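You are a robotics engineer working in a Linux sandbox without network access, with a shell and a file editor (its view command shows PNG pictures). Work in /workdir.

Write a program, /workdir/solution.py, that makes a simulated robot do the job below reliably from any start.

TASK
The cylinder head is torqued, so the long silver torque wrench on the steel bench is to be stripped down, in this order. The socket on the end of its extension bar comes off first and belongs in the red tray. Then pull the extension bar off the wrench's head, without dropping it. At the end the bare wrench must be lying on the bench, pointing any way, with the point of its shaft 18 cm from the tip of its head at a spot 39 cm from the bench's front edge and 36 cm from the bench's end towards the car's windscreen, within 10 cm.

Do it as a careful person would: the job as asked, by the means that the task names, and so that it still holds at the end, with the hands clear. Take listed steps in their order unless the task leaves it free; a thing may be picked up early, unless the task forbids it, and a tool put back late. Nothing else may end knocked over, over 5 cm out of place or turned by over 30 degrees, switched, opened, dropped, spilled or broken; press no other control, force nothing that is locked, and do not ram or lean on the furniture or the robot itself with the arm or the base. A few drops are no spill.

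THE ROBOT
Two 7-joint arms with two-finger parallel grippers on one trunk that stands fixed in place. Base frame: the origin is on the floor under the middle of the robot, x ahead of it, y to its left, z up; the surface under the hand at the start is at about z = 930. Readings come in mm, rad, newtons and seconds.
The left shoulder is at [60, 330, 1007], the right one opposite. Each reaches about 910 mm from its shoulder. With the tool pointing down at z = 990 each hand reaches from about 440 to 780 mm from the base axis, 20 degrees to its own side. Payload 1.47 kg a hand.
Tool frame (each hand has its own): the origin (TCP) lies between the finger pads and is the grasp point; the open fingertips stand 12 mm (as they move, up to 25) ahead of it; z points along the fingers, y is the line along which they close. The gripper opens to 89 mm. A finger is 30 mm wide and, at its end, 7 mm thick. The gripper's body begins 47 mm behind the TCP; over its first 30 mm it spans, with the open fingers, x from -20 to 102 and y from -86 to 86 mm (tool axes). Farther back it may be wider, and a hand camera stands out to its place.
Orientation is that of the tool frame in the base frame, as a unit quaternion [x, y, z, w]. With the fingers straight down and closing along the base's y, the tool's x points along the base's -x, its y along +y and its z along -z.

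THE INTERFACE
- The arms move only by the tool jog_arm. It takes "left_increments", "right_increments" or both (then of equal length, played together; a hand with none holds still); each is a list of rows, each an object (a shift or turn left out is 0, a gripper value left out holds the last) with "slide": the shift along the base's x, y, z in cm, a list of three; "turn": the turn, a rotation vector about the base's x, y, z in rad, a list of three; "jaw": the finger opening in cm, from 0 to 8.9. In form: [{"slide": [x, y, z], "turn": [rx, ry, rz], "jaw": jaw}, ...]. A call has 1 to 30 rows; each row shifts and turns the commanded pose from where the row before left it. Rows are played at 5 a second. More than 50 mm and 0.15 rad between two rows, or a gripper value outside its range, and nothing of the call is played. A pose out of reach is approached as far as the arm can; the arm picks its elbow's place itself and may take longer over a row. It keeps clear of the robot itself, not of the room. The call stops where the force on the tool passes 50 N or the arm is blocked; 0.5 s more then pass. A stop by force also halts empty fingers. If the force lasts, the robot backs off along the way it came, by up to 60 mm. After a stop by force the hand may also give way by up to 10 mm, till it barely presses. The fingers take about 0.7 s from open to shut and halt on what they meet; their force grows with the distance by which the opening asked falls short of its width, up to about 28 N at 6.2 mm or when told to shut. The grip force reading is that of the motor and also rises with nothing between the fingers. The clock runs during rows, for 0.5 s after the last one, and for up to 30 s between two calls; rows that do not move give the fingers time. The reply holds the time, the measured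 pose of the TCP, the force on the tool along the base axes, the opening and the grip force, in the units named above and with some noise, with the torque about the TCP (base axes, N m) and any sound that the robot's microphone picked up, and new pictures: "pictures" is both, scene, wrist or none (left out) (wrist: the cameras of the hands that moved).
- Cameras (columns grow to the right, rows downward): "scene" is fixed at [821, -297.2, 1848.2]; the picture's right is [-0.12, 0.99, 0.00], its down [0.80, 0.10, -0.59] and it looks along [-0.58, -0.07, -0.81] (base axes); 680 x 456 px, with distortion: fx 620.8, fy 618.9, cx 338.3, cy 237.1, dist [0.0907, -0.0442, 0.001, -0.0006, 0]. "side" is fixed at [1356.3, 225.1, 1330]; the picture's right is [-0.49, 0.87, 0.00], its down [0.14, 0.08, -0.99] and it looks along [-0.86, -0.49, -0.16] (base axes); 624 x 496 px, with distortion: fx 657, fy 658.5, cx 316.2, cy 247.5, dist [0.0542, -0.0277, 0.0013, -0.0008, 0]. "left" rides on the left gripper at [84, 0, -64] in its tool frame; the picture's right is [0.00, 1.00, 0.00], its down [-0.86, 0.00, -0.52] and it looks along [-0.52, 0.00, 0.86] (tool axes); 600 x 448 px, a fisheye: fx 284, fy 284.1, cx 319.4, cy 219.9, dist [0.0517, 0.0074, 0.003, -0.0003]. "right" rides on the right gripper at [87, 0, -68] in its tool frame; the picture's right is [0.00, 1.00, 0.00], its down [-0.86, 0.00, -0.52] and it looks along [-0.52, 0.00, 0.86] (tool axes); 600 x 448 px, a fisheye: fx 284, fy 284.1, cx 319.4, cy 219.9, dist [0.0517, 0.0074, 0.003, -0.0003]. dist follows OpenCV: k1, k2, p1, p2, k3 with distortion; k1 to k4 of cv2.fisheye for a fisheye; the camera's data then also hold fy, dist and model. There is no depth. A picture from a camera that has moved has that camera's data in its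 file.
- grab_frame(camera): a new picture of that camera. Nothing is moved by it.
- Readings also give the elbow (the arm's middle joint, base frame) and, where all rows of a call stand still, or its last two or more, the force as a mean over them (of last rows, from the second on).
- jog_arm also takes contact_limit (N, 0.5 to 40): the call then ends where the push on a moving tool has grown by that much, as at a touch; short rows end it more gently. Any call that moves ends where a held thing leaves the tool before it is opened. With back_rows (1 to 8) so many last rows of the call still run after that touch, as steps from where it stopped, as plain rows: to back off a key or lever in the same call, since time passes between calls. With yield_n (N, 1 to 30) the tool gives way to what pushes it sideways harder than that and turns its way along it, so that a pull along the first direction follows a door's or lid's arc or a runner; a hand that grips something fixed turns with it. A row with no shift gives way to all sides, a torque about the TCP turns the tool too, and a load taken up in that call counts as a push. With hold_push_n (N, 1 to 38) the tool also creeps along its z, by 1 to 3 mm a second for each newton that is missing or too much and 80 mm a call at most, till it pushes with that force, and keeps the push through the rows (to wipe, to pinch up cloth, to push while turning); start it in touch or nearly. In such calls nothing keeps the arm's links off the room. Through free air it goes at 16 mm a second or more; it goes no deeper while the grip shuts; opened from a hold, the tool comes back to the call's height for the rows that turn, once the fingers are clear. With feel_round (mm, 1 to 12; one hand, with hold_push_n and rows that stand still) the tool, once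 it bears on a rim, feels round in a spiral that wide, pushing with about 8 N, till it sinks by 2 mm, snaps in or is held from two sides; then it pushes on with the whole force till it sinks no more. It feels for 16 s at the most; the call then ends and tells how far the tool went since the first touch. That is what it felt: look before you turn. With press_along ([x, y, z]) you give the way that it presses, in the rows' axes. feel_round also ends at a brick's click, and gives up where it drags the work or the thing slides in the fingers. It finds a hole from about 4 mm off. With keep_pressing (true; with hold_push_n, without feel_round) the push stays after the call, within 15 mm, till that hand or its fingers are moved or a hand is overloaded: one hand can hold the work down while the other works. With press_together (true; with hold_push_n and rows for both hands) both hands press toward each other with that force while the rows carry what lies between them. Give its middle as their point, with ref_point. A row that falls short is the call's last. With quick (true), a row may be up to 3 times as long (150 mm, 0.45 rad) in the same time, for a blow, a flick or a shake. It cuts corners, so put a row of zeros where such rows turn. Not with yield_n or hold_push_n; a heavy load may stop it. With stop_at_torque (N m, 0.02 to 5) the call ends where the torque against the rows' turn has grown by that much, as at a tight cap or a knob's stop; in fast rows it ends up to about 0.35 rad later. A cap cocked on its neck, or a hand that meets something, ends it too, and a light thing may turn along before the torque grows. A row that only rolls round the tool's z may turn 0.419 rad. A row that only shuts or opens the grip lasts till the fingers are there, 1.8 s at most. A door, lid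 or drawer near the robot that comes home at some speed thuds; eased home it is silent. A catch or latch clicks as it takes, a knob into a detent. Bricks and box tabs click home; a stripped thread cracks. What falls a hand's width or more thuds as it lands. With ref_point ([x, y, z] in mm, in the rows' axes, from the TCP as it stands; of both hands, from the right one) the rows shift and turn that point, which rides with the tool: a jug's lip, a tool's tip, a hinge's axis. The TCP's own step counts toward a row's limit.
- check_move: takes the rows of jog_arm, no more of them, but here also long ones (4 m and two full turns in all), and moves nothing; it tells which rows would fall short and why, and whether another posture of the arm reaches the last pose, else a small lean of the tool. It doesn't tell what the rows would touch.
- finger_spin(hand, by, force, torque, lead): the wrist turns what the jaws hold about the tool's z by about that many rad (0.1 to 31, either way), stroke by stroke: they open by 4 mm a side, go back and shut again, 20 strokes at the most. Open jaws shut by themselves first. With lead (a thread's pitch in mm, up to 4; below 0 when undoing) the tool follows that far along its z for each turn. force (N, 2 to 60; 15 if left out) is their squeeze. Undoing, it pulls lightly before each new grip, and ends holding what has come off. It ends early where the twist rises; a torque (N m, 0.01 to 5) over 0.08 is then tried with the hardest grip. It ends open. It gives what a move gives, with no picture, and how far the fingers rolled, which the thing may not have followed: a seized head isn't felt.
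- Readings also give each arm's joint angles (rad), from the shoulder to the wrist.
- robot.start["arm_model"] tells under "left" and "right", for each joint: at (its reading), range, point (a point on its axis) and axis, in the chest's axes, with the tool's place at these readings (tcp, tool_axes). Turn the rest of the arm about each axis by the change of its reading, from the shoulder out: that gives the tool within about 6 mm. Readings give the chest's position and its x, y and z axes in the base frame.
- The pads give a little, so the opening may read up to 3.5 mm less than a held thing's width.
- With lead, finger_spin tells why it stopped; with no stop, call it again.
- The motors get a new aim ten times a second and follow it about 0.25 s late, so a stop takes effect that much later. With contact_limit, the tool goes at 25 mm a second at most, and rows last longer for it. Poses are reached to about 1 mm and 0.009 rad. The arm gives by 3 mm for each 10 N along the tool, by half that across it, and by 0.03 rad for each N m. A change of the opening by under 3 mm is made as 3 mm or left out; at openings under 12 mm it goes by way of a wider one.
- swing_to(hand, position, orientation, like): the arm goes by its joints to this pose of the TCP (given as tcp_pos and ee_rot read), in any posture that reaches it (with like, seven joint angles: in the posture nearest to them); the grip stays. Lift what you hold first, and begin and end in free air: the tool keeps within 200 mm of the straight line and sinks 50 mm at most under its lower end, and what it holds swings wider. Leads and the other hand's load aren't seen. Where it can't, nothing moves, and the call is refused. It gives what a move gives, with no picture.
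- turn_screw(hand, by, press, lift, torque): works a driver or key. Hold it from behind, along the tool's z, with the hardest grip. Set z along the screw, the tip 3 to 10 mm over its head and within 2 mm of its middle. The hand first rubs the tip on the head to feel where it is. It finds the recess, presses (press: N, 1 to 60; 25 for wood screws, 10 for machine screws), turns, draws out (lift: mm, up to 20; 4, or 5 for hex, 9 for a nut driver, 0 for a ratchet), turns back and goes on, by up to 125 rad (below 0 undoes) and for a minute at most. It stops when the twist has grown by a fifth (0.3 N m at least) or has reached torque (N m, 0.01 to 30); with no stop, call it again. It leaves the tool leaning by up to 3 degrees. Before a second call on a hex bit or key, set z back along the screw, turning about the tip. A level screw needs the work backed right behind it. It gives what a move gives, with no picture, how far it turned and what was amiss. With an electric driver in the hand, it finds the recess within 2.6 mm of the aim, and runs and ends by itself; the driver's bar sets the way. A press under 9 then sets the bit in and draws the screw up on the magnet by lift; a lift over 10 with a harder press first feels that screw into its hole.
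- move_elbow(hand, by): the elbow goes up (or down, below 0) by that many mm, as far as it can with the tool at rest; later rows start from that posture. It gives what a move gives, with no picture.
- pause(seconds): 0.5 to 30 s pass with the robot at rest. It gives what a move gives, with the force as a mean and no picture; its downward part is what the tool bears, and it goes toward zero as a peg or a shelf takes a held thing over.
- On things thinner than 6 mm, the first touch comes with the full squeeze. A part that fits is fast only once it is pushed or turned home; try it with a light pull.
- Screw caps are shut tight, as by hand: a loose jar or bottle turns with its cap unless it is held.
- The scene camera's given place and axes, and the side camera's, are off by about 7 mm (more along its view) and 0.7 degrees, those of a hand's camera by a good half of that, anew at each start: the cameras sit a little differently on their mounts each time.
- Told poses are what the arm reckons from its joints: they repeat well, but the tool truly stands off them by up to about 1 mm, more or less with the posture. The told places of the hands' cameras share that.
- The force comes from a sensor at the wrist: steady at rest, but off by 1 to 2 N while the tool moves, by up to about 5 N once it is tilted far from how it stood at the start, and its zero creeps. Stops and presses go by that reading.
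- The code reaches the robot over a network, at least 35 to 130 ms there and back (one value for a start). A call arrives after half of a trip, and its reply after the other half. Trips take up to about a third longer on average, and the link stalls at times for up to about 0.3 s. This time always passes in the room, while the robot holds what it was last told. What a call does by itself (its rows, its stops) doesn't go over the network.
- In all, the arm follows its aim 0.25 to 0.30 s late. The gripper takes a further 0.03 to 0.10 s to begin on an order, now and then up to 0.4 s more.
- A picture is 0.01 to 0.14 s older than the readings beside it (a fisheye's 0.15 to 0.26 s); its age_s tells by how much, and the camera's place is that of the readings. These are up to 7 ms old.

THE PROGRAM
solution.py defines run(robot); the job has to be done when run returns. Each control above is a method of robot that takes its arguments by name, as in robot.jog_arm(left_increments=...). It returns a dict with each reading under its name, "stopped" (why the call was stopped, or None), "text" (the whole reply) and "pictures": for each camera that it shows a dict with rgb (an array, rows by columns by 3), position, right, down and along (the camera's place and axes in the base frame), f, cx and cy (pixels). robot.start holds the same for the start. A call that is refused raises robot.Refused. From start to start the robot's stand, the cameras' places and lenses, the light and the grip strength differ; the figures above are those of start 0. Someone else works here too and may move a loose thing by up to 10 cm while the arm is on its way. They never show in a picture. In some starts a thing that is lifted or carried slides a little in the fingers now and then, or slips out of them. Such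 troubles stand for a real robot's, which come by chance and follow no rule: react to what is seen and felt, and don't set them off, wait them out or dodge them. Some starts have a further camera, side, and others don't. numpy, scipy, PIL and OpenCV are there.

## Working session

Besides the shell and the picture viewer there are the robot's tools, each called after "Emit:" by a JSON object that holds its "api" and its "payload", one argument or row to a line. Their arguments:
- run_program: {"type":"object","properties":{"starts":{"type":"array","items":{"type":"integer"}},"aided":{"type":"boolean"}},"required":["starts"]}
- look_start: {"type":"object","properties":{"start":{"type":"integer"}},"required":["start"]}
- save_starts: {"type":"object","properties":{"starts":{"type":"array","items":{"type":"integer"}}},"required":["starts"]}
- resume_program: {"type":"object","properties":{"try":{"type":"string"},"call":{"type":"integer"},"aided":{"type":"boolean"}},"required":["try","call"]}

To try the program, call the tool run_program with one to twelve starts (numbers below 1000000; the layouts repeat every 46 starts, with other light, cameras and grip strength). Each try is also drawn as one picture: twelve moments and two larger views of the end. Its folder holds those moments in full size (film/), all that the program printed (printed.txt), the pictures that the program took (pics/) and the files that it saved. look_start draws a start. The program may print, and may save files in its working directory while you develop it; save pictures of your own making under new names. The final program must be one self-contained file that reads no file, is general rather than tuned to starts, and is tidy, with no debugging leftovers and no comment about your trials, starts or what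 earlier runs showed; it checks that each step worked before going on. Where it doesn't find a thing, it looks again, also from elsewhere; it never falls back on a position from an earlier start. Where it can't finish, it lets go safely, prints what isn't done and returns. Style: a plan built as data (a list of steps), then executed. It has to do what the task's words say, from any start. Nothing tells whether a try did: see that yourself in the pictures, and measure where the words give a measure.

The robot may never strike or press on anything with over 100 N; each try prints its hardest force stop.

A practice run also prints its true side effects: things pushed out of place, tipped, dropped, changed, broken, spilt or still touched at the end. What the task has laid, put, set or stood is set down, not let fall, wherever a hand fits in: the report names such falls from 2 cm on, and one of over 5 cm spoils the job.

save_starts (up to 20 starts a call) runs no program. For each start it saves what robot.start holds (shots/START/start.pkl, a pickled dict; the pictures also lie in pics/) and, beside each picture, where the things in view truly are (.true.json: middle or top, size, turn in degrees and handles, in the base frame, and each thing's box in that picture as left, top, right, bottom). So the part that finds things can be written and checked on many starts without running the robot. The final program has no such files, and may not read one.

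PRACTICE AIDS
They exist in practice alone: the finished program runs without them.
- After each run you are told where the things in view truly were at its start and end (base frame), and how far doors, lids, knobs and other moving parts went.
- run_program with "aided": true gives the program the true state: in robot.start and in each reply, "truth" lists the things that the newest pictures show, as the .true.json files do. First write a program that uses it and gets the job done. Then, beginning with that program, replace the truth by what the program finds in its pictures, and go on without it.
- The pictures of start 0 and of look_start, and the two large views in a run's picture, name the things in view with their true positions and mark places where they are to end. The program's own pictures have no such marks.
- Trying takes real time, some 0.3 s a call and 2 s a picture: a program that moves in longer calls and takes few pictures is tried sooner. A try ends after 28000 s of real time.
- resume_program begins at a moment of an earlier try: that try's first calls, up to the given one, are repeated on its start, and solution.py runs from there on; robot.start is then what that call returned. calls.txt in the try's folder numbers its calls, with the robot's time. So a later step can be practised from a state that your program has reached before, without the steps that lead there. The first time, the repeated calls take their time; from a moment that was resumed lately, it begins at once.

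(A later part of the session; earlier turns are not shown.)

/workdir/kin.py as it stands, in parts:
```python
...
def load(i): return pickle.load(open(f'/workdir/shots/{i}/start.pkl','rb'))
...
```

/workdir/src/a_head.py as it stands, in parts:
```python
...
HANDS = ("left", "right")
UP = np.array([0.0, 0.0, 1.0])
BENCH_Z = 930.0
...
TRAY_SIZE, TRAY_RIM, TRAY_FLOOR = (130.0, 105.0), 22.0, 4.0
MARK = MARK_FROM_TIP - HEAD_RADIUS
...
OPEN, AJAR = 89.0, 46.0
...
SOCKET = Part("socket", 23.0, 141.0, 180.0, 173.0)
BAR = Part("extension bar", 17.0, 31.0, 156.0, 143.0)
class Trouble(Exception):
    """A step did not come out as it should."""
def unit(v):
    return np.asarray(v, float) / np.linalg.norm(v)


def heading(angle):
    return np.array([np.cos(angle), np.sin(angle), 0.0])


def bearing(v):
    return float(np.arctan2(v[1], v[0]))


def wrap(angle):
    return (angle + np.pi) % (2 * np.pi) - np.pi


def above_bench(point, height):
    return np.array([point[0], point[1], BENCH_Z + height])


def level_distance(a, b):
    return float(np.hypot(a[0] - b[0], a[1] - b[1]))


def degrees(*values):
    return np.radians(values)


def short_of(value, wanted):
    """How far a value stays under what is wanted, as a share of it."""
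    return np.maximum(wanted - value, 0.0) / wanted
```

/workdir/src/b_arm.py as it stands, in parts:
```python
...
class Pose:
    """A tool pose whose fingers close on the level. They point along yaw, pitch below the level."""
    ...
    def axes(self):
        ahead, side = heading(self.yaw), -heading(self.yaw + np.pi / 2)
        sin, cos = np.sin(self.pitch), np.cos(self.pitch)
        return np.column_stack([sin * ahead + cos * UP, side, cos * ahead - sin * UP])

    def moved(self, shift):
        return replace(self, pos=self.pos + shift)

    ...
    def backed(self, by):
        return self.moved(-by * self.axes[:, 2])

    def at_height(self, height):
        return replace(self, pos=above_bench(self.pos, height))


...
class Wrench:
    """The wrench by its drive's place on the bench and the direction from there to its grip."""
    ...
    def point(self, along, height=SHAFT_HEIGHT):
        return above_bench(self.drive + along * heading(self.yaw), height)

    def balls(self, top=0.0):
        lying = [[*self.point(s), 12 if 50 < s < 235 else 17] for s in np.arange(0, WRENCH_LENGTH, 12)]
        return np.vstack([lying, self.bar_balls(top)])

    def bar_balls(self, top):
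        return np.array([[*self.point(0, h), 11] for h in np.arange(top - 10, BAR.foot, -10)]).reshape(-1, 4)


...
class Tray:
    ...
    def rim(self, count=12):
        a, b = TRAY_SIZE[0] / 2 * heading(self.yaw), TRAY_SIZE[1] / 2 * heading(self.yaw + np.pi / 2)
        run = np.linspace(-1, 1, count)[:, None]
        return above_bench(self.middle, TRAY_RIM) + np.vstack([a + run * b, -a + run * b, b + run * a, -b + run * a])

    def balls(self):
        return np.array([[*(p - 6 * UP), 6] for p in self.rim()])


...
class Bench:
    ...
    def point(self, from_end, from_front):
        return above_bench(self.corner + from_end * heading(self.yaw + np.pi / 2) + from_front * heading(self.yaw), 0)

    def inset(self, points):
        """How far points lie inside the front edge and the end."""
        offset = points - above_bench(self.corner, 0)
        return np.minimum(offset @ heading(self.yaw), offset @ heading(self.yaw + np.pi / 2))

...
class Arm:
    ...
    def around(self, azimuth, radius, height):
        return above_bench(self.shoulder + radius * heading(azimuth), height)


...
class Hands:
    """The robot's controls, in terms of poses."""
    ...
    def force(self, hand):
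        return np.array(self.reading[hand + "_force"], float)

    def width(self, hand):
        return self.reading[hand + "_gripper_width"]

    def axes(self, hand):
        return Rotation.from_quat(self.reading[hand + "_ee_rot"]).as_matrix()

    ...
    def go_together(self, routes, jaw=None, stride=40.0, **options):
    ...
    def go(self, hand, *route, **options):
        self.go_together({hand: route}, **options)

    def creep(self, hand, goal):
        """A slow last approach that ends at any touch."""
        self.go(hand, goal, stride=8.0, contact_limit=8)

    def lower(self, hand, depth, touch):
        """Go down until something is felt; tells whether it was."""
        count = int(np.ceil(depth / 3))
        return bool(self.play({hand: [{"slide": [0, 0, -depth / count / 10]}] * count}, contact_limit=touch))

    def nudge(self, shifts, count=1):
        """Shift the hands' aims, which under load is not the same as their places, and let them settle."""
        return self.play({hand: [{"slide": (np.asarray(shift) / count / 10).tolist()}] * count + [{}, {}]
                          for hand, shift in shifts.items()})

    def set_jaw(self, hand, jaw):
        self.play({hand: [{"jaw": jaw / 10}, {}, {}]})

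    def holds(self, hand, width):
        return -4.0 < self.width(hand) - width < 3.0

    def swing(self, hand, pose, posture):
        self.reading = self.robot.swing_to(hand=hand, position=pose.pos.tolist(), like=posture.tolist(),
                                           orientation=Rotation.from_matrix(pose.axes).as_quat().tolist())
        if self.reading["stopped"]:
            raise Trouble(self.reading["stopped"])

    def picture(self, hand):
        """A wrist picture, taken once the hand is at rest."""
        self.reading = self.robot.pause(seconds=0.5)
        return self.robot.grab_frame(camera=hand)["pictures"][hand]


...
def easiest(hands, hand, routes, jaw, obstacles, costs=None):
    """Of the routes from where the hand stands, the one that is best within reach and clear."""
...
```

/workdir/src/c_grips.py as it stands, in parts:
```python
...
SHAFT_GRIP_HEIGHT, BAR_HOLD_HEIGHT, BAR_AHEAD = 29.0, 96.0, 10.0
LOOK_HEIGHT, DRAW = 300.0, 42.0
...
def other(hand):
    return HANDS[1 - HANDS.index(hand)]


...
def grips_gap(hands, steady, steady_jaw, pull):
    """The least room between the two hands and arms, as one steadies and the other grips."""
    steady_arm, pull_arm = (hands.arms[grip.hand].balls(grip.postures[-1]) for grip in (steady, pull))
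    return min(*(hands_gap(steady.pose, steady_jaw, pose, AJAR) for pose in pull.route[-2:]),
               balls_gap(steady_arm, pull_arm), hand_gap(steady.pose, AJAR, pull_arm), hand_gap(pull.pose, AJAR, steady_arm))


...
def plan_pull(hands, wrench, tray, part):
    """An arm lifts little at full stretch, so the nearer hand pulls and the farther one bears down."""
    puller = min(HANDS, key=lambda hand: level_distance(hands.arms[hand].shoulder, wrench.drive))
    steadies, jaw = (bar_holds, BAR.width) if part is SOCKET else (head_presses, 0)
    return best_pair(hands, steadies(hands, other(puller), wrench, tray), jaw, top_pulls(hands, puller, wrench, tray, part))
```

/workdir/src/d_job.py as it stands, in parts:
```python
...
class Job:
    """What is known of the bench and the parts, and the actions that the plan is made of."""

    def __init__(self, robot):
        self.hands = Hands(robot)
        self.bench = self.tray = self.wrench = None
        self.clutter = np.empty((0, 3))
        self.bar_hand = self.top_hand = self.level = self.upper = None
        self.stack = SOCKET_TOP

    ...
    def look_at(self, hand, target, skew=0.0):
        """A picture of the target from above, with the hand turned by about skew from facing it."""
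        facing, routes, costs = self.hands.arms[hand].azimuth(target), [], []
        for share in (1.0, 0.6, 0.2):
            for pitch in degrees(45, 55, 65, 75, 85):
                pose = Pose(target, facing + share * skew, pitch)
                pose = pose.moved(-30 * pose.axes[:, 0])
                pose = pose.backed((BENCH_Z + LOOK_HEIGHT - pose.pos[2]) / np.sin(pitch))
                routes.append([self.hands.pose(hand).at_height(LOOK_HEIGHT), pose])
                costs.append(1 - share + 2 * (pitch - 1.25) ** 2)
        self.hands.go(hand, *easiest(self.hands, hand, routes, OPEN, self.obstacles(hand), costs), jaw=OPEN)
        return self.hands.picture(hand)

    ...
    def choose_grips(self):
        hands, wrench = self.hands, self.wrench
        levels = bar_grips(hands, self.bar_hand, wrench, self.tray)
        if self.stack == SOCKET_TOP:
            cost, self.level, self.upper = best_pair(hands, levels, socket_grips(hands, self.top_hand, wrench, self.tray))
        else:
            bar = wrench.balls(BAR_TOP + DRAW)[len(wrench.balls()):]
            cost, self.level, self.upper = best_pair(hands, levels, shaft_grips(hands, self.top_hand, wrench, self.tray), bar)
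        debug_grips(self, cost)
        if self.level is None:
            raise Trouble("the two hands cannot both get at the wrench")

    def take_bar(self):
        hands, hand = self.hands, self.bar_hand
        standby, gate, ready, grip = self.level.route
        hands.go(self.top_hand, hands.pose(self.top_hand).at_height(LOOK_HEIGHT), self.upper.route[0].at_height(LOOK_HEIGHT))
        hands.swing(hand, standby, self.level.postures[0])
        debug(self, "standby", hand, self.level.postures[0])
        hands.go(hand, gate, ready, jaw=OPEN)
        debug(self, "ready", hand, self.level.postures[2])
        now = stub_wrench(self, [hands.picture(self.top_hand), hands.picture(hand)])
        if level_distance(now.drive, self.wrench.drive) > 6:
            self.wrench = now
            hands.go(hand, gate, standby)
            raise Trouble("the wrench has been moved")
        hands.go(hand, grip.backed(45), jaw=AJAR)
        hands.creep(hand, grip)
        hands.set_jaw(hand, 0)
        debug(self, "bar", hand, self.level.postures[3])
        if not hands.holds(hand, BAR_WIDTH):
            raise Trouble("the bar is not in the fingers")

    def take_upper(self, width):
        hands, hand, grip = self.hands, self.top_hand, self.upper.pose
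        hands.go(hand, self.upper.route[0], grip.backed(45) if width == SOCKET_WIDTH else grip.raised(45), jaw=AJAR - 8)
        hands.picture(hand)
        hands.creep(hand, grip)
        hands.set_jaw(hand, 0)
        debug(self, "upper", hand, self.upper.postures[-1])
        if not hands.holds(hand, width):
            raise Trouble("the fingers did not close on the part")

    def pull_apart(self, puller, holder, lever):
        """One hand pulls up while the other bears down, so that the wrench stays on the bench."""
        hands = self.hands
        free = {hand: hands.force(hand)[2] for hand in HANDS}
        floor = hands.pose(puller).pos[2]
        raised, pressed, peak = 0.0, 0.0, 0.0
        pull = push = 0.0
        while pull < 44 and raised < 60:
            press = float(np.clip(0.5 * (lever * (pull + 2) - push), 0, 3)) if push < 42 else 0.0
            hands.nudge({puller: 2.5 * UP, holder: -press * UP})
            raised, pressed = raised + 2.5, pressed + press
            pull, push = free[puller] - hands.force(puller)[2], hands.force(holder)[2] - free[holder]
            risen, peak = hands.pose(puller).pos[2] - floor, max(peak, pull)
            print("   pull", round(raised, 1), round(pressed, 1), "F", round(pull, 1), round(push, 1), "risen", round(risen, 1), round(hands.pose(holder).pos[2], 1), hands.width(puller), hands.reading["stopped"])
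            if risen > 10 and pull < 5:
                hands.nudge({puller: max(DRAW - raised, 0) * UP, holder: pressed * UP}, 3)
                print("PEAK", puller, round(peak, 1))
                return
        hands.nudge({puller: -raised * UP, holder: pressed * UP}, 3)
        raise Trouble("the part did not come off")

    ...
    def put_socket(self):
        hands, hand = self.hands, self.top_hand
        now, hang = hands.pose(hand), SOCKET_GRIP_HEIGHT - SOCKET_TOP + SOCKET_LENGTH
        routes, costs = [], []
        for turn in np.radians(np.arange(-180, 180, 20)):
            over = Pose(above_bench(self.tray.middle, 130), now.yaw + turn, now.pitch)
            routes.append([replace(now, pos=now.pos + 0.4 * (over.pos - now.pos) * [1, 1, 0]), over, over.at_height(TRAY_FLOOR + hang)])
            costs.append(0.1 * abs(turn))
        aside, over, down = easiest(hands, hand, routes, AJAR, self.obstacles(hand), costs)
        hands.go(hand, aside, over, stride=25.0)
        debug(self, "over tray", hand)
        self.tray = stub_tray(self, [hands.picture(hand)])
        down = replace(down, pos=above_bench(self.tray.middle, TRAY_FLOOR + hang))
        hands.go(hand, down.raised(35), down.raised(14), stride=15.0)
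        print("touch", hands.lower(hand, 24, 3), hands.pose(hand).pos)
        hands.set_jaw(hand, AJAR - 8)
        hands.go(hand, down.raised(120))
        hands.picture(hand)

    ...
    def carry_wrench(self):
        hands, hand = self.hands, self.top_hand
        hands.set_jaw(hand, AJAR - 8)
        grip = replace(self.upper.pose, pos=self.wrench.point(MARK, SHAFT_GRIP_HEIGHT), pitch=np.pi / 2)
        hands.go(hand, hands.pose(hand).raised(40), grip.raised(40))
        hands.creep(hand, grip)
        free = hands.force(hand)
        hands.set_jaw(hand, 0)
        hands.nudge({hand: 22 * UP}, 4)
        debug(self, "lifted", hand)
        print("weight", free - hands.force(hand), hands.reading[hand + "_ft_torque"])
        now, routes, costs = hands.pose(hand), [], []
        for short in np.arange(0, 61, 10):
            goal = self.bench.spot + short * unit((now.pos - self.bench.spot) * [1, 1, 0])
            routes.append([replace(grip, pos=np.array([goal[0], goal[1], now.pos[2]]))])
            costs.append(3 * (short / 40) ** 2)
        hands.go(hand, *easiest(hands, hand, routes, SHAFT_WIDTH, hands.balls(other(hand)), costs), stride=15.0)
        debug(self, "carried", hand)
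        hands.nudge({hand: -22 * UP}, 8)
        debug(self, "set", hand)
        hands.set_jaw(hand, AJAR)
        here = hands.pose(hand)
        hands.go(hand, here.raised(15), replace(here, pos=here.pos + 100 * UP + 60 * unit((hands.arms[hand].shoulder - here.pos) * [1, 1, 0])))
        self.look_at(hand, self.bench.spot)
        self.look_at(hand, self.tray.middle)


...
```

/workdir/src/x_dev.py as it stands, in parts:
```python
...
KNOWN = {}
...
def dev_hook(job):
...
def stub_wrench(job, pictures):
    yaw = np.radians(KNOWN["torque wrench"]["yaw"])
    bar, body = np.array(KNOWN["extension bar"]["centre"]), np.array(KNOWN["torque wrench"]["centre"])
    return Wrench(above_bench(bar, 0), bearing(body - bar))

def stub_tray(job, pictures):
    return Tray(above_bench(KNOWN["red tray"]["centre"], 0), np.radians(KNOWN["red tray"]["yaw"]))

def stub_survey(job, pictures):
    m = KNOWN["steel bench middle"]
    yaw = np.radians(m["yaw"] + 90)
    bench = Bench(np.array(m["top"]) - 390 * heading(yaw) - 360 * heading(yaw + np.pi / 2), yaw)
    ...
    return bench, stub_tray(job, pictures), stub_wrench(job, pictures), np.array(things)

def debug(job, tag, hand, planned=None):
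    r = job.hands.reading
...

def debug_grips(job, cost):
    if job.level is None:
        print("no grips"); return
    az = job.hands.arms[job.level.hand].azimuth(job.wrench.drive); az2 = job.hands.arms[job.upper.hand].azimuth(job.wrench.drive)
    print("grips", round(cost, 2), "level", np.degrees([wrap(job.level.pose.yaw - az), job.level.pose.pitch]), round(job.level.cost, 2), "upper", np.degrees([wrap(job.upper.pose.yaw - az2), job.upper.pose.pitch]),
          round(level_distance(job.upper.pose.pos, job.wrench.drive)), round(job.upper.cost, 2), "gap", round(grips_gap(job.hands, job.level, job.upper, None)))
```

View /workdir/start0/pics/000_scene.png

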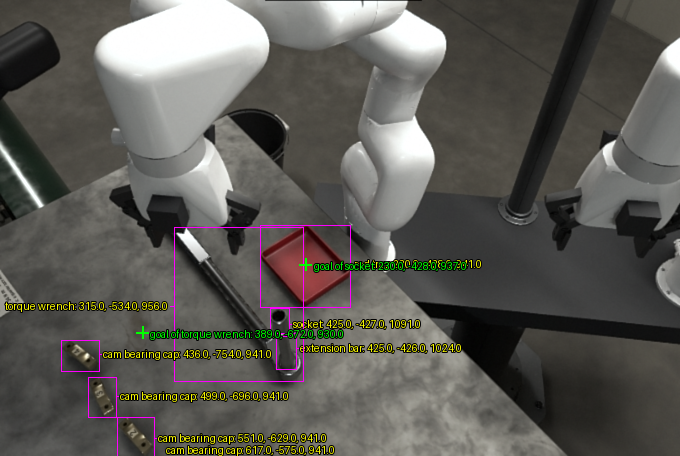

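```bash
cd /workdir
rm src/d_job.py; cat > build.sh <<'E'
#!/bin/sh
cd /workdir
cat src/a_head.py src/b_arm.py src/c_grips.py $(ls src/d_eyes.py 2>/dev/null) src/e_job.py $( [ -n "$1" ] && echo src/x_$1.py ) > solution.py
E
chmod +x build.sh
cat > src/e_job.py <<'E'
# ---------------------------------------------------------------- the job

class Job:
    """What is known of the bench and the parts, and the actions that the plan is made of."""

    def __init__(self, robot):
        self.hands = Hands(robot)
        self.bench = self.tray = self.wrench = None
        self.clutter = np.empty((0, 3))
        self.steady = self.pull = None
        self.stack = SOCKET.top

    # ---- looking

    def rest_pose(self, hand, azimuth=None):
        arm = self.hands.arms[hand]
        azimuth = 0.25 * arm.outward if azimuth is None else azimuth
        return Pose(arm.around(azimuth, 330, 380), azimuth, np.radians(57))

    def nearer(self, point):
        return min(HANDS, key=lambda hand: level_distance(self.hands.arms[hand].shoulder, point))

    def survey(self):
        pictures = []
        for azimuth in degrees(0, -48, 48):
            self.hands.go_together({hand: [self.rest_pose(hand, azimuth)] for hand in HANDS}, jaw=OPEN)
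            pictures += [self.hands.picture(hand) for hand in HANDS]
        self.hands.go_together({hand: [self.rest_pose(hand)] for hand in HANDS})
        self.bench, self.tray, self.wrench, self.clutter = stub_survey(self, pictures)

    def obstacles(self, hand):
        return np.vstack([self.hands.balls(other(hand)), self.wrench.balls(self.stack)])

    def rest(self, hand):
        self.hands.go(hand, self.hands.pose(hand).at_height(LOOK_HEIGHT), self.rest_pose(hand), jaw=OPEN)

    def look_at(self, hand, target, skew=0.0):
        """A picture of the target from above, with the hand turned by about skew from facing it."""
        facing, routes, costs = self.hands.arms[hand].azimuth(target), [], []
        for share in (1.0, 0.6, 0.2):
            for pitch in degrees(45, 55, 65, 75, 85):
                pose = Pose(target, facing + share * skew, pitch)
                pose = pose.moved(-30 * pose.axes[:, 0])
                pose = pose.backed((BENCH_Z + LOOK_HEIGHT - pose.pos[2]) / np.sin(pitch))
                routes.append([self.hands.pose(hand).at_height(LOOK_HEIGHT), pose])
                costs.append(1 - share + 2 * (pitch - 1.25) ** 2)
        self.hands.go(hand, *easiest(self.hands, hand, routes, OPEN, self.obstacles(hand), costs), jaw=OPEN)
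        return self.hands.picture(hand)

    def study_wrench(self):
        hand, top = self.nearer(self.wrench.drive), self.wrench.point(0, self.stack)
        pictures = [self.look_at(hand, self.wrench.point(MARK))]
        pictures += [self.look_at(hand, top, skew) for skew in degrees(-70, 70)]
        self.wrench = stub_wrench(self, pictures)

    # ---- pulling a part off

    def get_ready(self, part):
        hands = self.hands
        self.study_wrench()
        cost, self.steady, self.pull = plan_pull(hands, self.wrench, self.tray, part)
        debug_grips(self, cost, part)
        if self.steady is None:
            raise Trouble("the two hands cannot both get at the wrench")
        standby, gate, ready, _ = self.steady.route
        hands.go(self.pull.hand, hands.pose(self.pull.hand).at_height(LOOK_HEIGHT), self.pull.route[0])
        hands.swing(self.steady.hand, standby, self.steady.postures[0])
        hands.go(self.steady.hand, gate, ready, jaw=OPEN)
        debug(self, "ready", self.steady.hand, self.steady.postures[2])
        now = stub_wrench(self, [hands.picture(self.pull.hand), hands.picture(self.steady.hand)])
        if level_distance(now.drive, self.wrench.drive) > 6:
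            self.wrench = now
            hands.go(self.steady.hand, gate, standby)
            raise Trouble("the wrench has been moved")

    def hold_bar(self):
        hands, hand, grip = self.hands, self.steady.hand, self.steady.pose
        hands.go(hand, grip.backed(45), jaw=AJAR)
        hands.creep(hand, grip)
        hands.set_jaw(hand, 0)
        debug(self, "bar", hand, self.steady.postures[3])
        if not hands.holds(hand, BAR.width):
            raise Trouble("the bar is not in the fingers")

    def press_head(self):
        hands, hand, press = self.hands, self.steady.hand, self.steady.pose
        hands.set_jaw(hand, 0)
        hands.go(hand, press.raised(14), stride=10.0, contact_limit=8)
        hands.picture(hand)
        felt = hands.lower(hand, 24, 3)
        debug(self, f"press {felt} {press.pos}", hand, self.steady.postures[3])
        if not felt:
            raise Trouble("the fingertips did not meet the head")

    def take_from_above(self, part):
        hands, hand, grip = self.hands, self.pull.hand, self.pull.pose
        hands.go(hand, grip.raised(DRAW), jaw=AJAR)
        hands.picture(hand)
        hands.creep(hand, grip)
        hands.set_jaw(hand, 0)
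        debug(self, "upper", hand, self.pull.postures[-1])
        if not hands.holds(hand, part.width):
            raise Trouble("the fingers did not close on the part")

    def pull_apart(self):
        """One hand pulls up while the other bears down, so that the wrench stays on the bench."""
        hands, puller, holder = self.hands, self.pull.hand, self.steady.hand
        free = {hand: hands.force(hand)[2] for hand in HANDS}
        floor = hands.pose(puller).pos[2]
        raised, pressed, peak = 0.0, 0.0, 0.0
        pull = push = 0.0
        while pull < 44 and raised < 60:
            press = float(np.clip(0.5 * (pull + 2 - push), 0, 3)) if push < 42 else 0.0
            hands.nudge({puller: 2.5 * UP, holder: -press * UP})
            raised, pressed = raised + 2.5, pressed + press
            pull, push = free[puller] - hands.force(puller)[2], hands.force(holder)[2] - free[holder]
            risen, peak = hands.pose(puller).pos[2] - floor, max(peak, pull)
            print("   pull", round(raised, 1), round(pressed, 1), "F", round(pull, 1), round(push, 1), "risen", round(risen, 1), hands.pose(holder).pos, hands.width(puller), hands.reading["stopped"])
            if risen > 10 and pull < 5:
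                hands.nudge({puller: max(DRAW - raised, 0) * UP, holder: pressed * UP}, 3)
                print("PEAK", puller, round(peak, 1))
                return
        hands.nudge({puller: -raised * UP, holder: pressed * UP}, 3)
        raise Trouble("the part did not come off")

    def leave(self):
        standby, gate, ready, _ = self.steady.route
        hand = self.steady.hand
        if self.hands.width(hand) > 5:
            self.hands.set_jaw(hand, AJAR)
        self.hands.go(hand, self.hands.pose(hand).raised(6), ready, stride=20.0)
        self.hands.go(hand, gate, standby, jaw=OPEN)

    def pull_off(self, part):
        for _ in range(3):
            try:
                self.get_ready(part)
                break
            except Trouble as trouble:
                print("TROUBLE", trouble)
        self.hold_bar() if part is SOCKET else self.press_head()
        self.take_from_above(part)
        self.pull_apart()
        if not self.hands.holds(self.pull.hand, part.width):
            raise Trouble(f"the {part.name} slipped out of the fingers")
        self.stack = BAR.top if part is SOCKET else 0.0
        self.hands.picture(self.pull.hand)
        self.leave()

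    # ---- setting parts down

    def set_down(self, hand, down):
        hands = self.hands
        hands.go(hand, down.raised(35), down.raised(14), stride=15.0)
        print("touch", hands.lower(hand, 24, 3), hands.pose(hand).pos, down.pos, hands.width(hand))
        hands.set_jaw(hand, AJAR - 8)
        hands.go(hand, down.raised(60), stride=20.0)
        hands.go(hand, down.raised(120), jaw=OPEN)
        hands.picture(hand)

    def put_socket(self):
        hands, hand = self.hands, self.pull.hand
        now, height = hands.pose(hand), TRAY_FLOOR + SOCKET.held_at - SOCKET.foot
        routes, costs = [], []
        for turn in np.radians(np.arange(-180, 180, 20)):
            over = Pose(above_bench(self.tray.middle, 130), now.yaw + turn, now.pitch)
            routes.append([replace(now, pos=now.pos + 0.4 * (over.pos - now.pos) * [1, 1, 0]), over, over.at_height(height)])
            costs.append(0.1 * abs(turn))
        aside, over, down = easiest(hands, hand, routes, AJAR, self.obstacles(hand), costs)
        hands.go(hand, aside, over, stride=25.0)
        debug(self, "over tray", hand)
        self.tray = stub_tray(self, [hands.picture(hand)])
        self.set_down(hand, replace(down, pos=above_bench(self.tray.middle, height)))

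    def stand_bar(self):
        hands, hand = self.hands, self.pull.hand
        now, height = hands.pose(hand), BAR.held_at - BAR.foot
        placed = Wrench(self.bench.spot - MARK * heading(self.wrench.yaw), self.wrench.yaw)
        swept = [Wrench(self.wrench.drive + s * (placed.drive - self.wrench.drive), placed.yaw).balls()[:, :3] for s in np.linspace(0, 1, 8)]
        taken, swept = np.vstack([self.clutter, self.tray.rim()]), np.vstack(swept)
        routes, costs = [], []
        for from_end in np.arange(90, 1000, 30):
            for from_front in np.arange(90, 400, 30):
                spot = self.bench.point(from_end, from_front)
                room = min(np.linalg.norm((spot - taken)[:, :2], axis=1).min(), self.bench.inset(spot))
                berth = np.linalg.norm((spot - swept)[:, :2], axis=1).min()
                if room > 35 and berth > 60:
                    over = replace(now, pos=above_bench(spot, height + 60))
                    over = replace(over, yaw=now.yaw + hands.arms[hand].azimuth(spot) - hands.arms[hand].azimuth(now.pos))
                    routes.append([over, over.at_height(height)])
                    costs.append(6 * short_of(room, 100) ** 2 + 6 * short_of(berth, 140) ** 2 + level_distance(spot, now.pos) / 300)
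        keep = np.argsort(costs)[:40]
        over, down = easiest(hands, hand, [routes[k] for k in keep], AJAR, hands.balls(other(hand)), np.array(costs)[keep])
        hands.go(hand, over, stride=25.0)
        debug(self, "over stand", hand)
        hands.picture(hand)
        self.set_down(hand, down)
        self.bar = Wrench(down.pos, 0.0).bar_balls(BAR.top - BAR.foot)

    # ---- the wrench

    def carry_wrench(self):
        hands, hand = self.hands, self.nearer(self.bench.spot)
        self.rest(other(hand))
        self.wrench = stub_wrench(self, [self.look_at(hand, self.wrench.point(MARK))])
        start, routes, costs = self.wrench.point(MARK, SHAFT_GRIP_HEIGHT), [], []
        for yaw in (self.wrench.yaw, self.wrench.yaw + np.pi):
            for short in np.arange(0, 61, 10):
                goal = above_bench(self.bench.spot + short * unit((start - self.bench.spot) * [1, 1, 0]), SHAFT_GRIP_HEIGHT)
                for pitch in degrees(75, 90, 105):
                    grip = Pose(start, yaw, pitch)
                    routes.append([grip.at_height(LOOK_HEIGHT), grip.raised(60), grip, replace(grip, pos=goal)])
                    costs.append(3 * (short / 40) ** 2 + 4 * (pitch - np.pi / 2) ** 2)
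        above, near, grip, goal = easiest(hands, hand, routes, AJAR, np.vstack([hands.balls(other(hand)), self.bar, self.tray.balls()]), costs)
        hands.go(hand, above, grip.raised(150))
        hands.picture(hand)
        hands.go(hand, grip.raised(40), jaw=AJAR)
        hands.creep(hand, grip)
        free = hands.force(hand)
        hands.set_jaw(hand, 0)
        debug(self, "shaft", hand)
        hands.nudge({hand: 22 * UP}, 4)
        debug(self, "lifted", hand)
        print("weight", free - hands.force(hand), hands.reading[hand + "_ft_torque"])
        hands.picture(hand)
        hands.nudge({hand: goal.pos - grip.pos}, 12)
        debug(self, "carried", hand)
        print("weight", free - hands.force(hand), hands.reading[hand + "_ft_torque"])
        hands.nudge({hand: -22 * UP}, 8)
        debug(self, "set", hand)
        hands.set_jaw(hand, AJAR)
        here = hands.pose(hand)
        hands.go(hand, here.raised(15), replace(here, pos=here.pos + 100 * UP + 60 * unit((hands.arms[hand].shoulder - here.pos) * [1, 1, 0])))
        self.wrench = stub_wrench(self, [self.look_at(hand, self.bench.spot)])
        self.look_at(hand, self.tray.middle)
        self.rest(hand)


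def run(robot):
    job = Job(robot)
    dev_hook(job)
    job.survey()
    job.pull_off(SOCKET)
    job.put_socket()
    job.pull_off(BAR)
    job.stand_bar()
    job.carry_wrench()
E
python - <<'E'
p='/workdir/src/x_dev.py'
s=open(p).read()
a=s.index('def debug_grips')
s=s[:a]+'''def debug_grips(job, cost, part):
    if job.steady is None:
        print("no grips"); return
    f = lambda g: (g.hand, np.degrees([wrap(g.pose.yaw - job.hands.arms[g.hand].azimuth(job.wrench.drive)), g.pose.pitch]).round(), round(g.cost, 2))
    print("grips", round(cost, 2), *f(job.steady), *f(job.pull), "gap", round(grips_gap(job.hands, job.steady, BAR.width if part is SOCKET else 0, job.pull)))
'''
s=s.replace('''    bar, body = np.array(KNOWN["extension bar"]["centre"]), np.array(KNOWN["torque wrench"]["centre"])
    return Wrench(above_bench(bar, 0), bearing(body - bar))''','''    bar, body = np.array(KNOWN["extension bar"]["centre"]), np.array(KNOWN["torque wrench"]["centre"])
    if job.stack == 0:
        return Wrench(above_bench(body - job.body_at * heading(yaw), 0), yaw)
    job.body_at = level_distance(body, bar)
    return Wrench(above_bench(bar, 0), bearing(body - bar))''')
open(p,'w').write(s)
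E
./build.sh dev; python - <<'E'
import json,glob
for f in glob.glob('/workdir/shots/0/pics/*scene*.true.json'):
    for t in json.load(open(f))['things']: print(t)
E
```

```text
{'name': 'extension bar', 'centre': [425.0, -426.0, 1024.0], 'size': [24.0, 24.0, 125.0], 'yaw': -135.0, 'tilt': 1, 'foot_top_z': [961.0, 1086.0], 'box': [276, 333, 296, 369]}
{'name': 'socket', 'centre': [425.0, -427.0, 1091.0], 'size': [23.0, 23.0, 38.0], 'yaw': -135.0, 'tilt': 1, 'foot_top_z': [1071.0, 1110.0], 'box': [270, 308, 289, 336]}
{'name': 'red tray', 'centre': [230.0, -428.0, 941.0], 'size': [130.0, 105.0, 22.0], 'yaw': -135.0, 'tilt': 0, 'foot_top_z': [930.0, 952.0], 'box': [260, 225, 350, 307]}
{'name': 'torque wrench', 'centre': [315.0, -534.0, 956.0], 'size': [351.0, 42.0, 39.0], 'yaw': -135.0, 'tilt': 1, 'foot_top_z': [935.0, 977.0], 'box': [174, 227, 303, 381]}
{'name': 'steel bench middle', 'top': [389.0, -672.0, 930.0], 'size': [200.0, 140.0], 'yaw': -135.0}
{'name': 'cam bearing cap', 'centre': [551.0, -629.0, 941.0], 'size': [60.0, 16.0, 22.0], 'yaw': -126.0, 'tilt': 0, 'foot_top_z': [930.0, 952.0], 'box': [117, 417, 154, 456]}
{'name': 'cam bearing cap', 'centre': [499.0, -696.0, 941.0], 'size': [60.0, 16.0, 22.0], 'yaw': -139.0, 'tilt': 0, 'foot_top_z': [930.0, 952.0], 'box': [88, 377, 116, 417]}
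{'name': 'cam bearing cap', 'centre': [617.0, -575.0, 941.0], 'size': [60.0, 16.0, 22.0], 'yaw': -149.0, 'tilt': 0, 'foot_top_z': [930.0, 952.0], 'box': [147, 465, 162, 476]}
{'name': 'cam bearing cap', 'centre': [436.0, -754.0, 941.0], 'size': [60.0, 16.0, 22.0], 'yaw': -118.0, 'tilt': 0, 'foot_top_z': [930.0, 952.0], 'box': [61, 340, 99, 371]}
{'name': 'torque wrench grip', 'centre': [145.0, -704.0, 947.0], 'handles': [[135.0, -714.0, 947.0]], 'moves': 'turns', 'axis': [0.71, 0.71, 0.01], 'pivot': [149.0, -700.0, 947.0], 'now': 360.0, 'shut_open': [0.0, 2448.0]}
```

Emit:
{"api": "run_program", "payload": {
  "starts": [0,1,2],
  "aided": true
}}

```text
start 0: the program ran to its end; ended at 210 s after 133 calls; force stops 1, the hardest at 50 N; side effects: none; picture: runs/007_start0/film.png
truly, at the start (base frame, mm): extension bar middle [425.0, -426.0, 1024.0], turned -135.0 degrees; socket middle [425.0, -427.0, 1091.0], turned -135.0 degrees; red tray middle [230.0, -428.0, 941.0], turned -135.0 degrees; torque wrench middle [315.0, -534.0, 956.0], turned -135.0 degrees; steel bench middle top [389.0, -672.0, 930.0], turned -135.0 degrees; cam bearing cap middle [551.0, -629.0, 941.0], turned -126.0 degrees; cam bearing cap middle [499.0, -696.0, 941.0], turned -139.0 degrees; cam bearing cap middle [617.0, -575.0, 941.0], turned -149.0 degrees; cam bearing cap middle [436.0, -754.0, 941.0], turned -118.0 degrees; torque wrench grip middle [145.0, -704.0, 947.0], turned to 360.0 degrees (shut 0.0, open 2448.0)
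truly, at the end (base frame, mm): extension bar middle [497.0, -311.0, 992.0], turned -117.0 degrees; socket middle [230.0, -429.0, 953.0], turned -136.0 degrees; red tray middle [230.0, -428.0, 941.0], turned -135.0 degrees; torque wrench middle [391.0, -669.0, 956.0], turned -136.0 degrees; steel bench middle top [389.0, -672.0, 930.0], turned -135.0 degrees
truly, parts that move: torque wrench grip turns from 0 (shut) to 2448 (open) degrees: 360 at the start, 359.9 to 360 on the way, 359.9 at the end
.59  985.44] left [390.4, -440.4, 985.5] F [-0.9, 0.3, 1.9] w 0.0 g 19.3 q [ 1.15  0.87  0.05  1.11 -1.42  0.36  1.55] [ 1.09  0.88  0.16  1.11 -1.49  0.4   1.54] wrist z 1091.0
[140] upper right [427.0, -427.5, 1072.9] F [-0.9, -0.8, 0.2] w 16.8 g 28.1 q [-0.11 -0.16 -0.11  1.88 -0.06  1.63 -0.22] [-0.15 -0.16 -0.07  1.88 -0.06  1.62 -0.22] wrist z 1330.0
   pull 2.5 1.0 F 8.6 2.2 risen 0.1 [ 389.5 -440.4  985.4] 16.8 None
   pull 5.0 4.0 F 13.8 5.3 risen 1.0 [ 389.7 -440.6  985.8] 16.8 None
   pull 7.5 7.0 F 17.4 8.4 risen 1.5 [ 389.6 -441.1  986.5] 16.8 None
   pull 10.0 10.0 F 19.9 11.5 risen 3.1 [ 390.  -441.3  987.6] 16.8 None
   pull 12.5 13.0 F 22.4 13.9 risen 4.0 [ 390.3 -441.8  988. ] 16.8 None
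   pull 15.0 16.0 F 2.8 2.4 risen 17.3 [ 388.2 -442.7  985.6] 16.8 stopped in row 3 (left hand): the force on the tool passed its limit at 50 N (the readings are from after the stop); the commanded pose is now the measured one
PEAK right 22.4
   MOVED 150.0 extension bar [427.0, -427.0, 1024.0] -> [429.0, -429.0, 1067.0] -135.0 2
[160] over stand right [495.5, -311.2, 1101.7] F [0.0, 0.0, -2.1] w 16.8 g 28.5 q [ 0.03  0.03  0.04  1.59 -0.05  1.71 -0.24]  wrist z 1358.0
   MOVED 160.7 extension bar [429.0, -429.0, 1067.0] -> [497.0, -311.0, 1052.0] -118.0 2
   MOVED 160.7 old head bolt [827.0, -179.0, 943.0] -> [849.0, -153.0, 943.0] 45.0 87
touch True [ 494.7 -311.5 1042.3] [ 495.07 -311.38 1042.  ] 16.8
   MOVED 168.8 extension bar [497.0, -311.0, 1052.0] -> [497.0, -311.0, 992.0] -117.0 0
   MOVED 168.8 old head bolt [849.0, -153.0, 943.0] -> [827.0, -179.0, 943.0] -135.0 87
   MOVED 168.8 old head bolt [827.0, -179.0, 943.0] -> [849.0, -153.0, 943.0] 45.0 87
[186] shaft right [316.1, -540.1, 959.0] F [-0.1, 0.0, 0.1] w 21.2 g 28.6 q [-0.76 -0.47  0.07  2.51  0.03  1.1   1.66]  wrist z 1205.0
[187] lifted right [315.1, -539.8, 980.4] F [0.1, 0.0, -11.7] w 21.2 g 28.2 q [-0.76 -0.49  0.06  2.47  0.03  1.16  1.66]  wrist z 1227.0
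weight [-0.1 -0.2 12. ] [0.24, -0.23, 0.0]
   MOVED 188.4 torque wrench [319.0, -537.0, 956.0] -> [318.0, -538.0, 977.0] -136.0 5
[192] carried right [388.2, -672.1, 980.0] F [-0.4, -0.1, -11.3] w 21.2 g 27.7 q [-0.8   0.   -0.    2.   -0.01  1.13  1.57]  wrist z 1227.0
weight [ 0.4 -0.1 11.6] [0.17, -0.15, -0.1]
[194] set right [389.0, -672.5, 960.0] F [0.7, 0.9, -4.6] w 21.2 g 28.4 q [-0.8   0.02 -0.    2.04 -0.02  1.08  1.58]  wrist z 1206.0
   MOVED 203.5 torque wrench [318.0, -538.0, 977.0] -> [391.0, -669.0, 956.0] -136.0 1

start 1: the program ran to its end; ended at 213 s after 133 calls; force stops 0; side effects: none; picture: runs/007_start1/film.png
truly, at the start (base frame, mm): extension bar middle [355.0, 495.0, 1024.0], turned -45.0 degrees; socket middle [356.0, 496.0, 1091.0], turned -45.0 degrees; red tray middle [357.0, 302.0, 941.0], turned -46.0 degrees; torque wrench middle [463.0, 386.0, 956.0], turned -45.0 degrees; steel bench middle top [601.0, 460.0, 930.0], turned -45.0 degrees
truly, at the end (base frame, mm): extension bar middle [240.0, 441.0, 992.0], turned -44.0 degrees; socket middle [358.0, 302.0, 953.0], turned -45.0 degrees; red tray middle [357.0, 302.0, 941.0], turned -46.0 degrees; torque wrench middle [596.0, 463.0, 956.0], turned -44.0 degrees; steel bench middle top [601.0, 460.0, 930.0], turned -45.0 degrees
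truly, parts that move: torque wrench grip turns from 0 (shut) to 2448 (open) degrees: 360 at the start, 359.6 to 360 on the way, 359.6 at the end
 socket [356.0, 495.0, 1132.0] -> [357.0, 302.0, 1047.0] -45.0 1
touch True [357.9 301.6 966.6] [357. 302. 966.] 23.2
   MOVED 93.3 socket [357.0, 302.0, 1047.0] -> [358.0, 302.0, 953.0] -45.0 0
grips 0.6 right [-2. 31.] 0.31 left [ 90. 102.] 0.02 gap 17
[121] ready right [349.3, 392.3, 1021.6] F [-0.1, 0.2, 0.3] w 88.8 g 0.1 q [ 1.16  0.58  0.01  1.61 -0.21 -0.08  0.2 ] [ 1.45  0.62 -0.22  1.51  0.97 -0.   -0.82] wrist z 1085.0
[132] press True [376.12 458.59 986.73] right [376.3, 458.5, 987.1] F [-0.4, 0.2, 1.4] w 0.0 g 22.9 q [ 1.15  0.9   0.04  1.17 -0.19  0.04  0.16] [ 1.44  0.95 -0.34  1.1   0.87  0.13 -0.61] wrist z 1050.0
[138] upper left [355.2, 497.6, 1072.7] F [0.7, 0.0, 0.1] w 16.0 g 28.4 q [-0.61 -0.46 -0.04  2.19  0.19  1.45  1.41] [-0.62 -0.46 -0.03  2.18  0.2   1.45  1.41] wrist z 1317.0
   pull 2.5 1.0 F 8.1 1.8 risen 0.1 [376.4 458.6 987.1] 16.0 None
   pull 5.0 4.0 F 13.3 4.7 risen 0.4 [376.6 458.7 987.4] 16.0 None
   pull 7.5 7.0 F 16.4 7.7 risen 1.7 [376.7 459.  988.3] 16.0 None
   pull 10.0 10.0 F 18.6 10.2 risen 3.2 [376.7 458.7 989.8] 16.0 None
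   pull 12.5 13.0 F 21.8 13.7 risen 4.2 [377.  459.2 990.2] 15.6 None
   pull 15.0 16.0 F 2.1 13.2 risen 15.2 [376.6 458.7 986.6] 16.0 None
PEAK left 21.8
   MOVED 148.8 extension bar [356.0, 497.0, 1024.0] -> [356.0, 498.0, 1065.0] -45.0 1
[159] over stand left [240.3, 438.6, 1102.0] F [0.2, -0.3, -2.1] w 16.0 g 28.0 q [-0.65 -0.88 -0.07  2.35  0.15  1.7   1.43]  wrist z 1345.0
   MOVED 160.1 extension bar [356.0, 498.0, 1065.0] -> [241.0, 439.0, 1053.0] -44.0 1
touch True [ 240.3  439.2 1041.5] [ 240.38  438.79 1042.  ] 15.6
   MOVED 168.4 extension bar [241.0, 439.0, 1053.0] -> [240.0, 441.0, 992.0] -44.0 0
[188] shaft left [468.3, 386.6, 959.3] F [-0.2, -0.2, 0.3] w 21.2 g 28.2 q [-0.38 -0.18  0.23  2.26  0.05  1.06  2.18]  wrist z 1206.0
[190] lifted left [467.4, 386.4, 981.6] F [0.2, 0.2, -11.8] w 21.2 g 28.1 q [-0.38 -0.21  0.23  2.21  0.05  1.13  2.18]  wrist z 1229.0
weight [-0.2  0.  12. ] [0.19, 0.25, 0.01]
   MOVED 191.2 torque wrench [465.0, 390.0, 956.0] -> [465.0, 390.0, 978.0] -45.0 5
[195] carried left [600.0, 459.8, 980.6] F [-0.7, 0.0, -10.9] w 21.2 g 27.4 q [-0.39  0.28  0.18  1.65 -0.05  1.21  2.17]  wrist z 1227.0
weight [ 0.7  0.2 11.1] [0.07, 0.03, -0.06]
[197] set left [600.0, 460.0, 959.9] F [-0.7, 0.6, -6.8] w 21.2 g 28.1 q [-0.39  0.29  0.17  1.7  -0.05  1.15  2.16]  wrist z 1206.0
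   MOVED 206.4 torque wrench [465.0, 390.0, 978.0] -> [596.0, 463.0, 956.0] -44.0 1

start 2: the program crashed; ended at 154 s after 98 calls; force stops 0; side effects: extension is still touched; picture: runs/007_start2/film.png
truly, at the start (base frame, mm): extension bar middle [601.0, 49.0, 1024.0], turned -90.0 degrees; socket middle [602.0, 49.0, 1091.0], turned -90.0 degrees; red tray middle [465.0, -90.0, 941.0], turned -90.0 degrees; torque wrench middle [600.0, -105.0, 956.0], turned -90.0 degrees; steel bench middle top [750.0, -150.0, 930.0], turned -90.0 degrees; torque wrench grip middle [600.0, -346.0, 947.0], turned to 360.0 degrees (shut 0.0, open 2448.0)
truly, at the end (base frame, mm): extension bar middle [603.0, 50.0, 1066.0], turned -90.0 degrees; socket middle [465.0, -91.0, 953.0], turned -92.0 degrees; red tray middle [465.0, -90.0, 941.0], turned -90.0 degrees; torque wrench middle [602.0, -105.0, 956.0], turned -90.0 degrees; steel bench middle top [750.0, -150.0, 930.0], turned -90.0 degrees; cam bearing cap middle [834.0, -5.0, 941.0], turned -81.0 degrees; cam bearing cap middle [843.0, 80.0, 941.0], turned -104.0 degrees; torque wrench grip middle [601.0, -346.0, 947.0], turned to 360.0 degrees (shut 0.0, open 2448.0); cam bearing cap middle [845.0, -90.0, 941.0], turned -94.0 degrees; cam bearing cap middle [842.0, -175.0, 941.0], turned -73.0 degrees; sanding block middle [710.0, 380.0, 941.0], turned -10.0 degrees
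truly, parts that move: torque wrench grip turns from 0 (shut) to 2448 (open) degrees: 360 at the start, 360 to 360 on the way, 360 at the end
091.0] -> [601.0, 50.0, 1133.0] -90.0 1
[85] over tray left [464.7, -90.0, 1059.3] F [0.2, 0.3, -1.3] w 23.1 g 28.3 q [ 0.3   0.04  0.36  1.94  0.72  0.81 -1.28]  wrist z 1235.0
   MOVED 86.4 socket [601.0, 50.0, 1133.0] -> [464.0, -90.0, 1048.0] -90.0 1
touch True [465.3 -90.9 964.9] [465. -90. 966.] 23.1
   MOVED 96.1 socket [464.0, -90.0, 1048.0] -> [465.0, -91.0, 953.0] -92.0 0
grips 0.34 right [57. 26.] 0.17 left [-45.  58.] 0.16 gap 21
[119] ready right [605.9, -72.5, 1020.1] F [0.3, 0.0, 0.2] w 88.9 g 0.0 q [ 0.09  0.36  0.01  1.73  1.19  1.3  -2.02] [-0.03  0.37  0.15  1.73  1.15  1.27 -2.02] wrist z 1159.0
[130] press True [603.4   -2.88 985.44] right [603.6, -2.5, 985.8] F [0.6, 0.0, 0.8] w 0.0 g 22.6 q [ 0.18  0.43  0.08  1.72  1.25  1.14 -2.04] [ 0.08  0.44  0.2   1.73  1.21  1.11 -2.03] wrist z 1126.0
[137] upper left [603.6, 48.9, 1073.0] F [0.2, 0.5, -0.4] w 16.1 g 27.7 q [ 0.02  0.2   0.36  1.66  0.43  0.98 -1.09] [ 0.35  0.18 -0.01  1.67  0.53  1.   -1.15] wrist z 1265.0
   pull 2.5 1.0 F 4.8 2.5 risen 0.0 [603.7  -2.5 985.8] 16.1 None
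   pull 5.0 3.1 F 12.4 5.3 risen 0.0 [603.9  -2.6 985.8] 16.1 None
   pull 7.5 6.2 F 15.4 9.0 risen 0.1 [603.8  -2.7 985.8] 16.1 None
   pull 10.0 9.2 F 19.5 13.5 risen 0.2 [604.3  -2.9 985.7] 16.1 None
   pull 12.5 12.2 F 22.1 17.3 risen 0.2 [604.2  -3.  985.6] 16.1 None
   pull 15.0 15.2 F 1.6 20.4 risen 14.8 [604.9  -3.1 985.4] 16.1 None
PEAK left 22.1
   MOVED 148.9 extension bar [603.0, 49.0, 1024.0] -> [603.0, 50.0, 1066.0] -90.0 2
Traceback (most recent call last):
  File "solution.py", line 766, in run
    job.stand_bar()
    ~~~~~~~~~~~~~^^
  File "solution.py", line 700, in stand_bar
    taken, swept = np.vstack([self.clutter, self.tray.rim()]), np.vstack(swept)
                   ~~~~~~~~~^^^^^^^^^^^^^^^^^^^^^^^^^^^^^^^^^
ValueError: all the input array dimensions except for the concatenation axis must match exactly, but along dimension 1, the array at index 0 has size 0 and the array at index 1 has size 3
```

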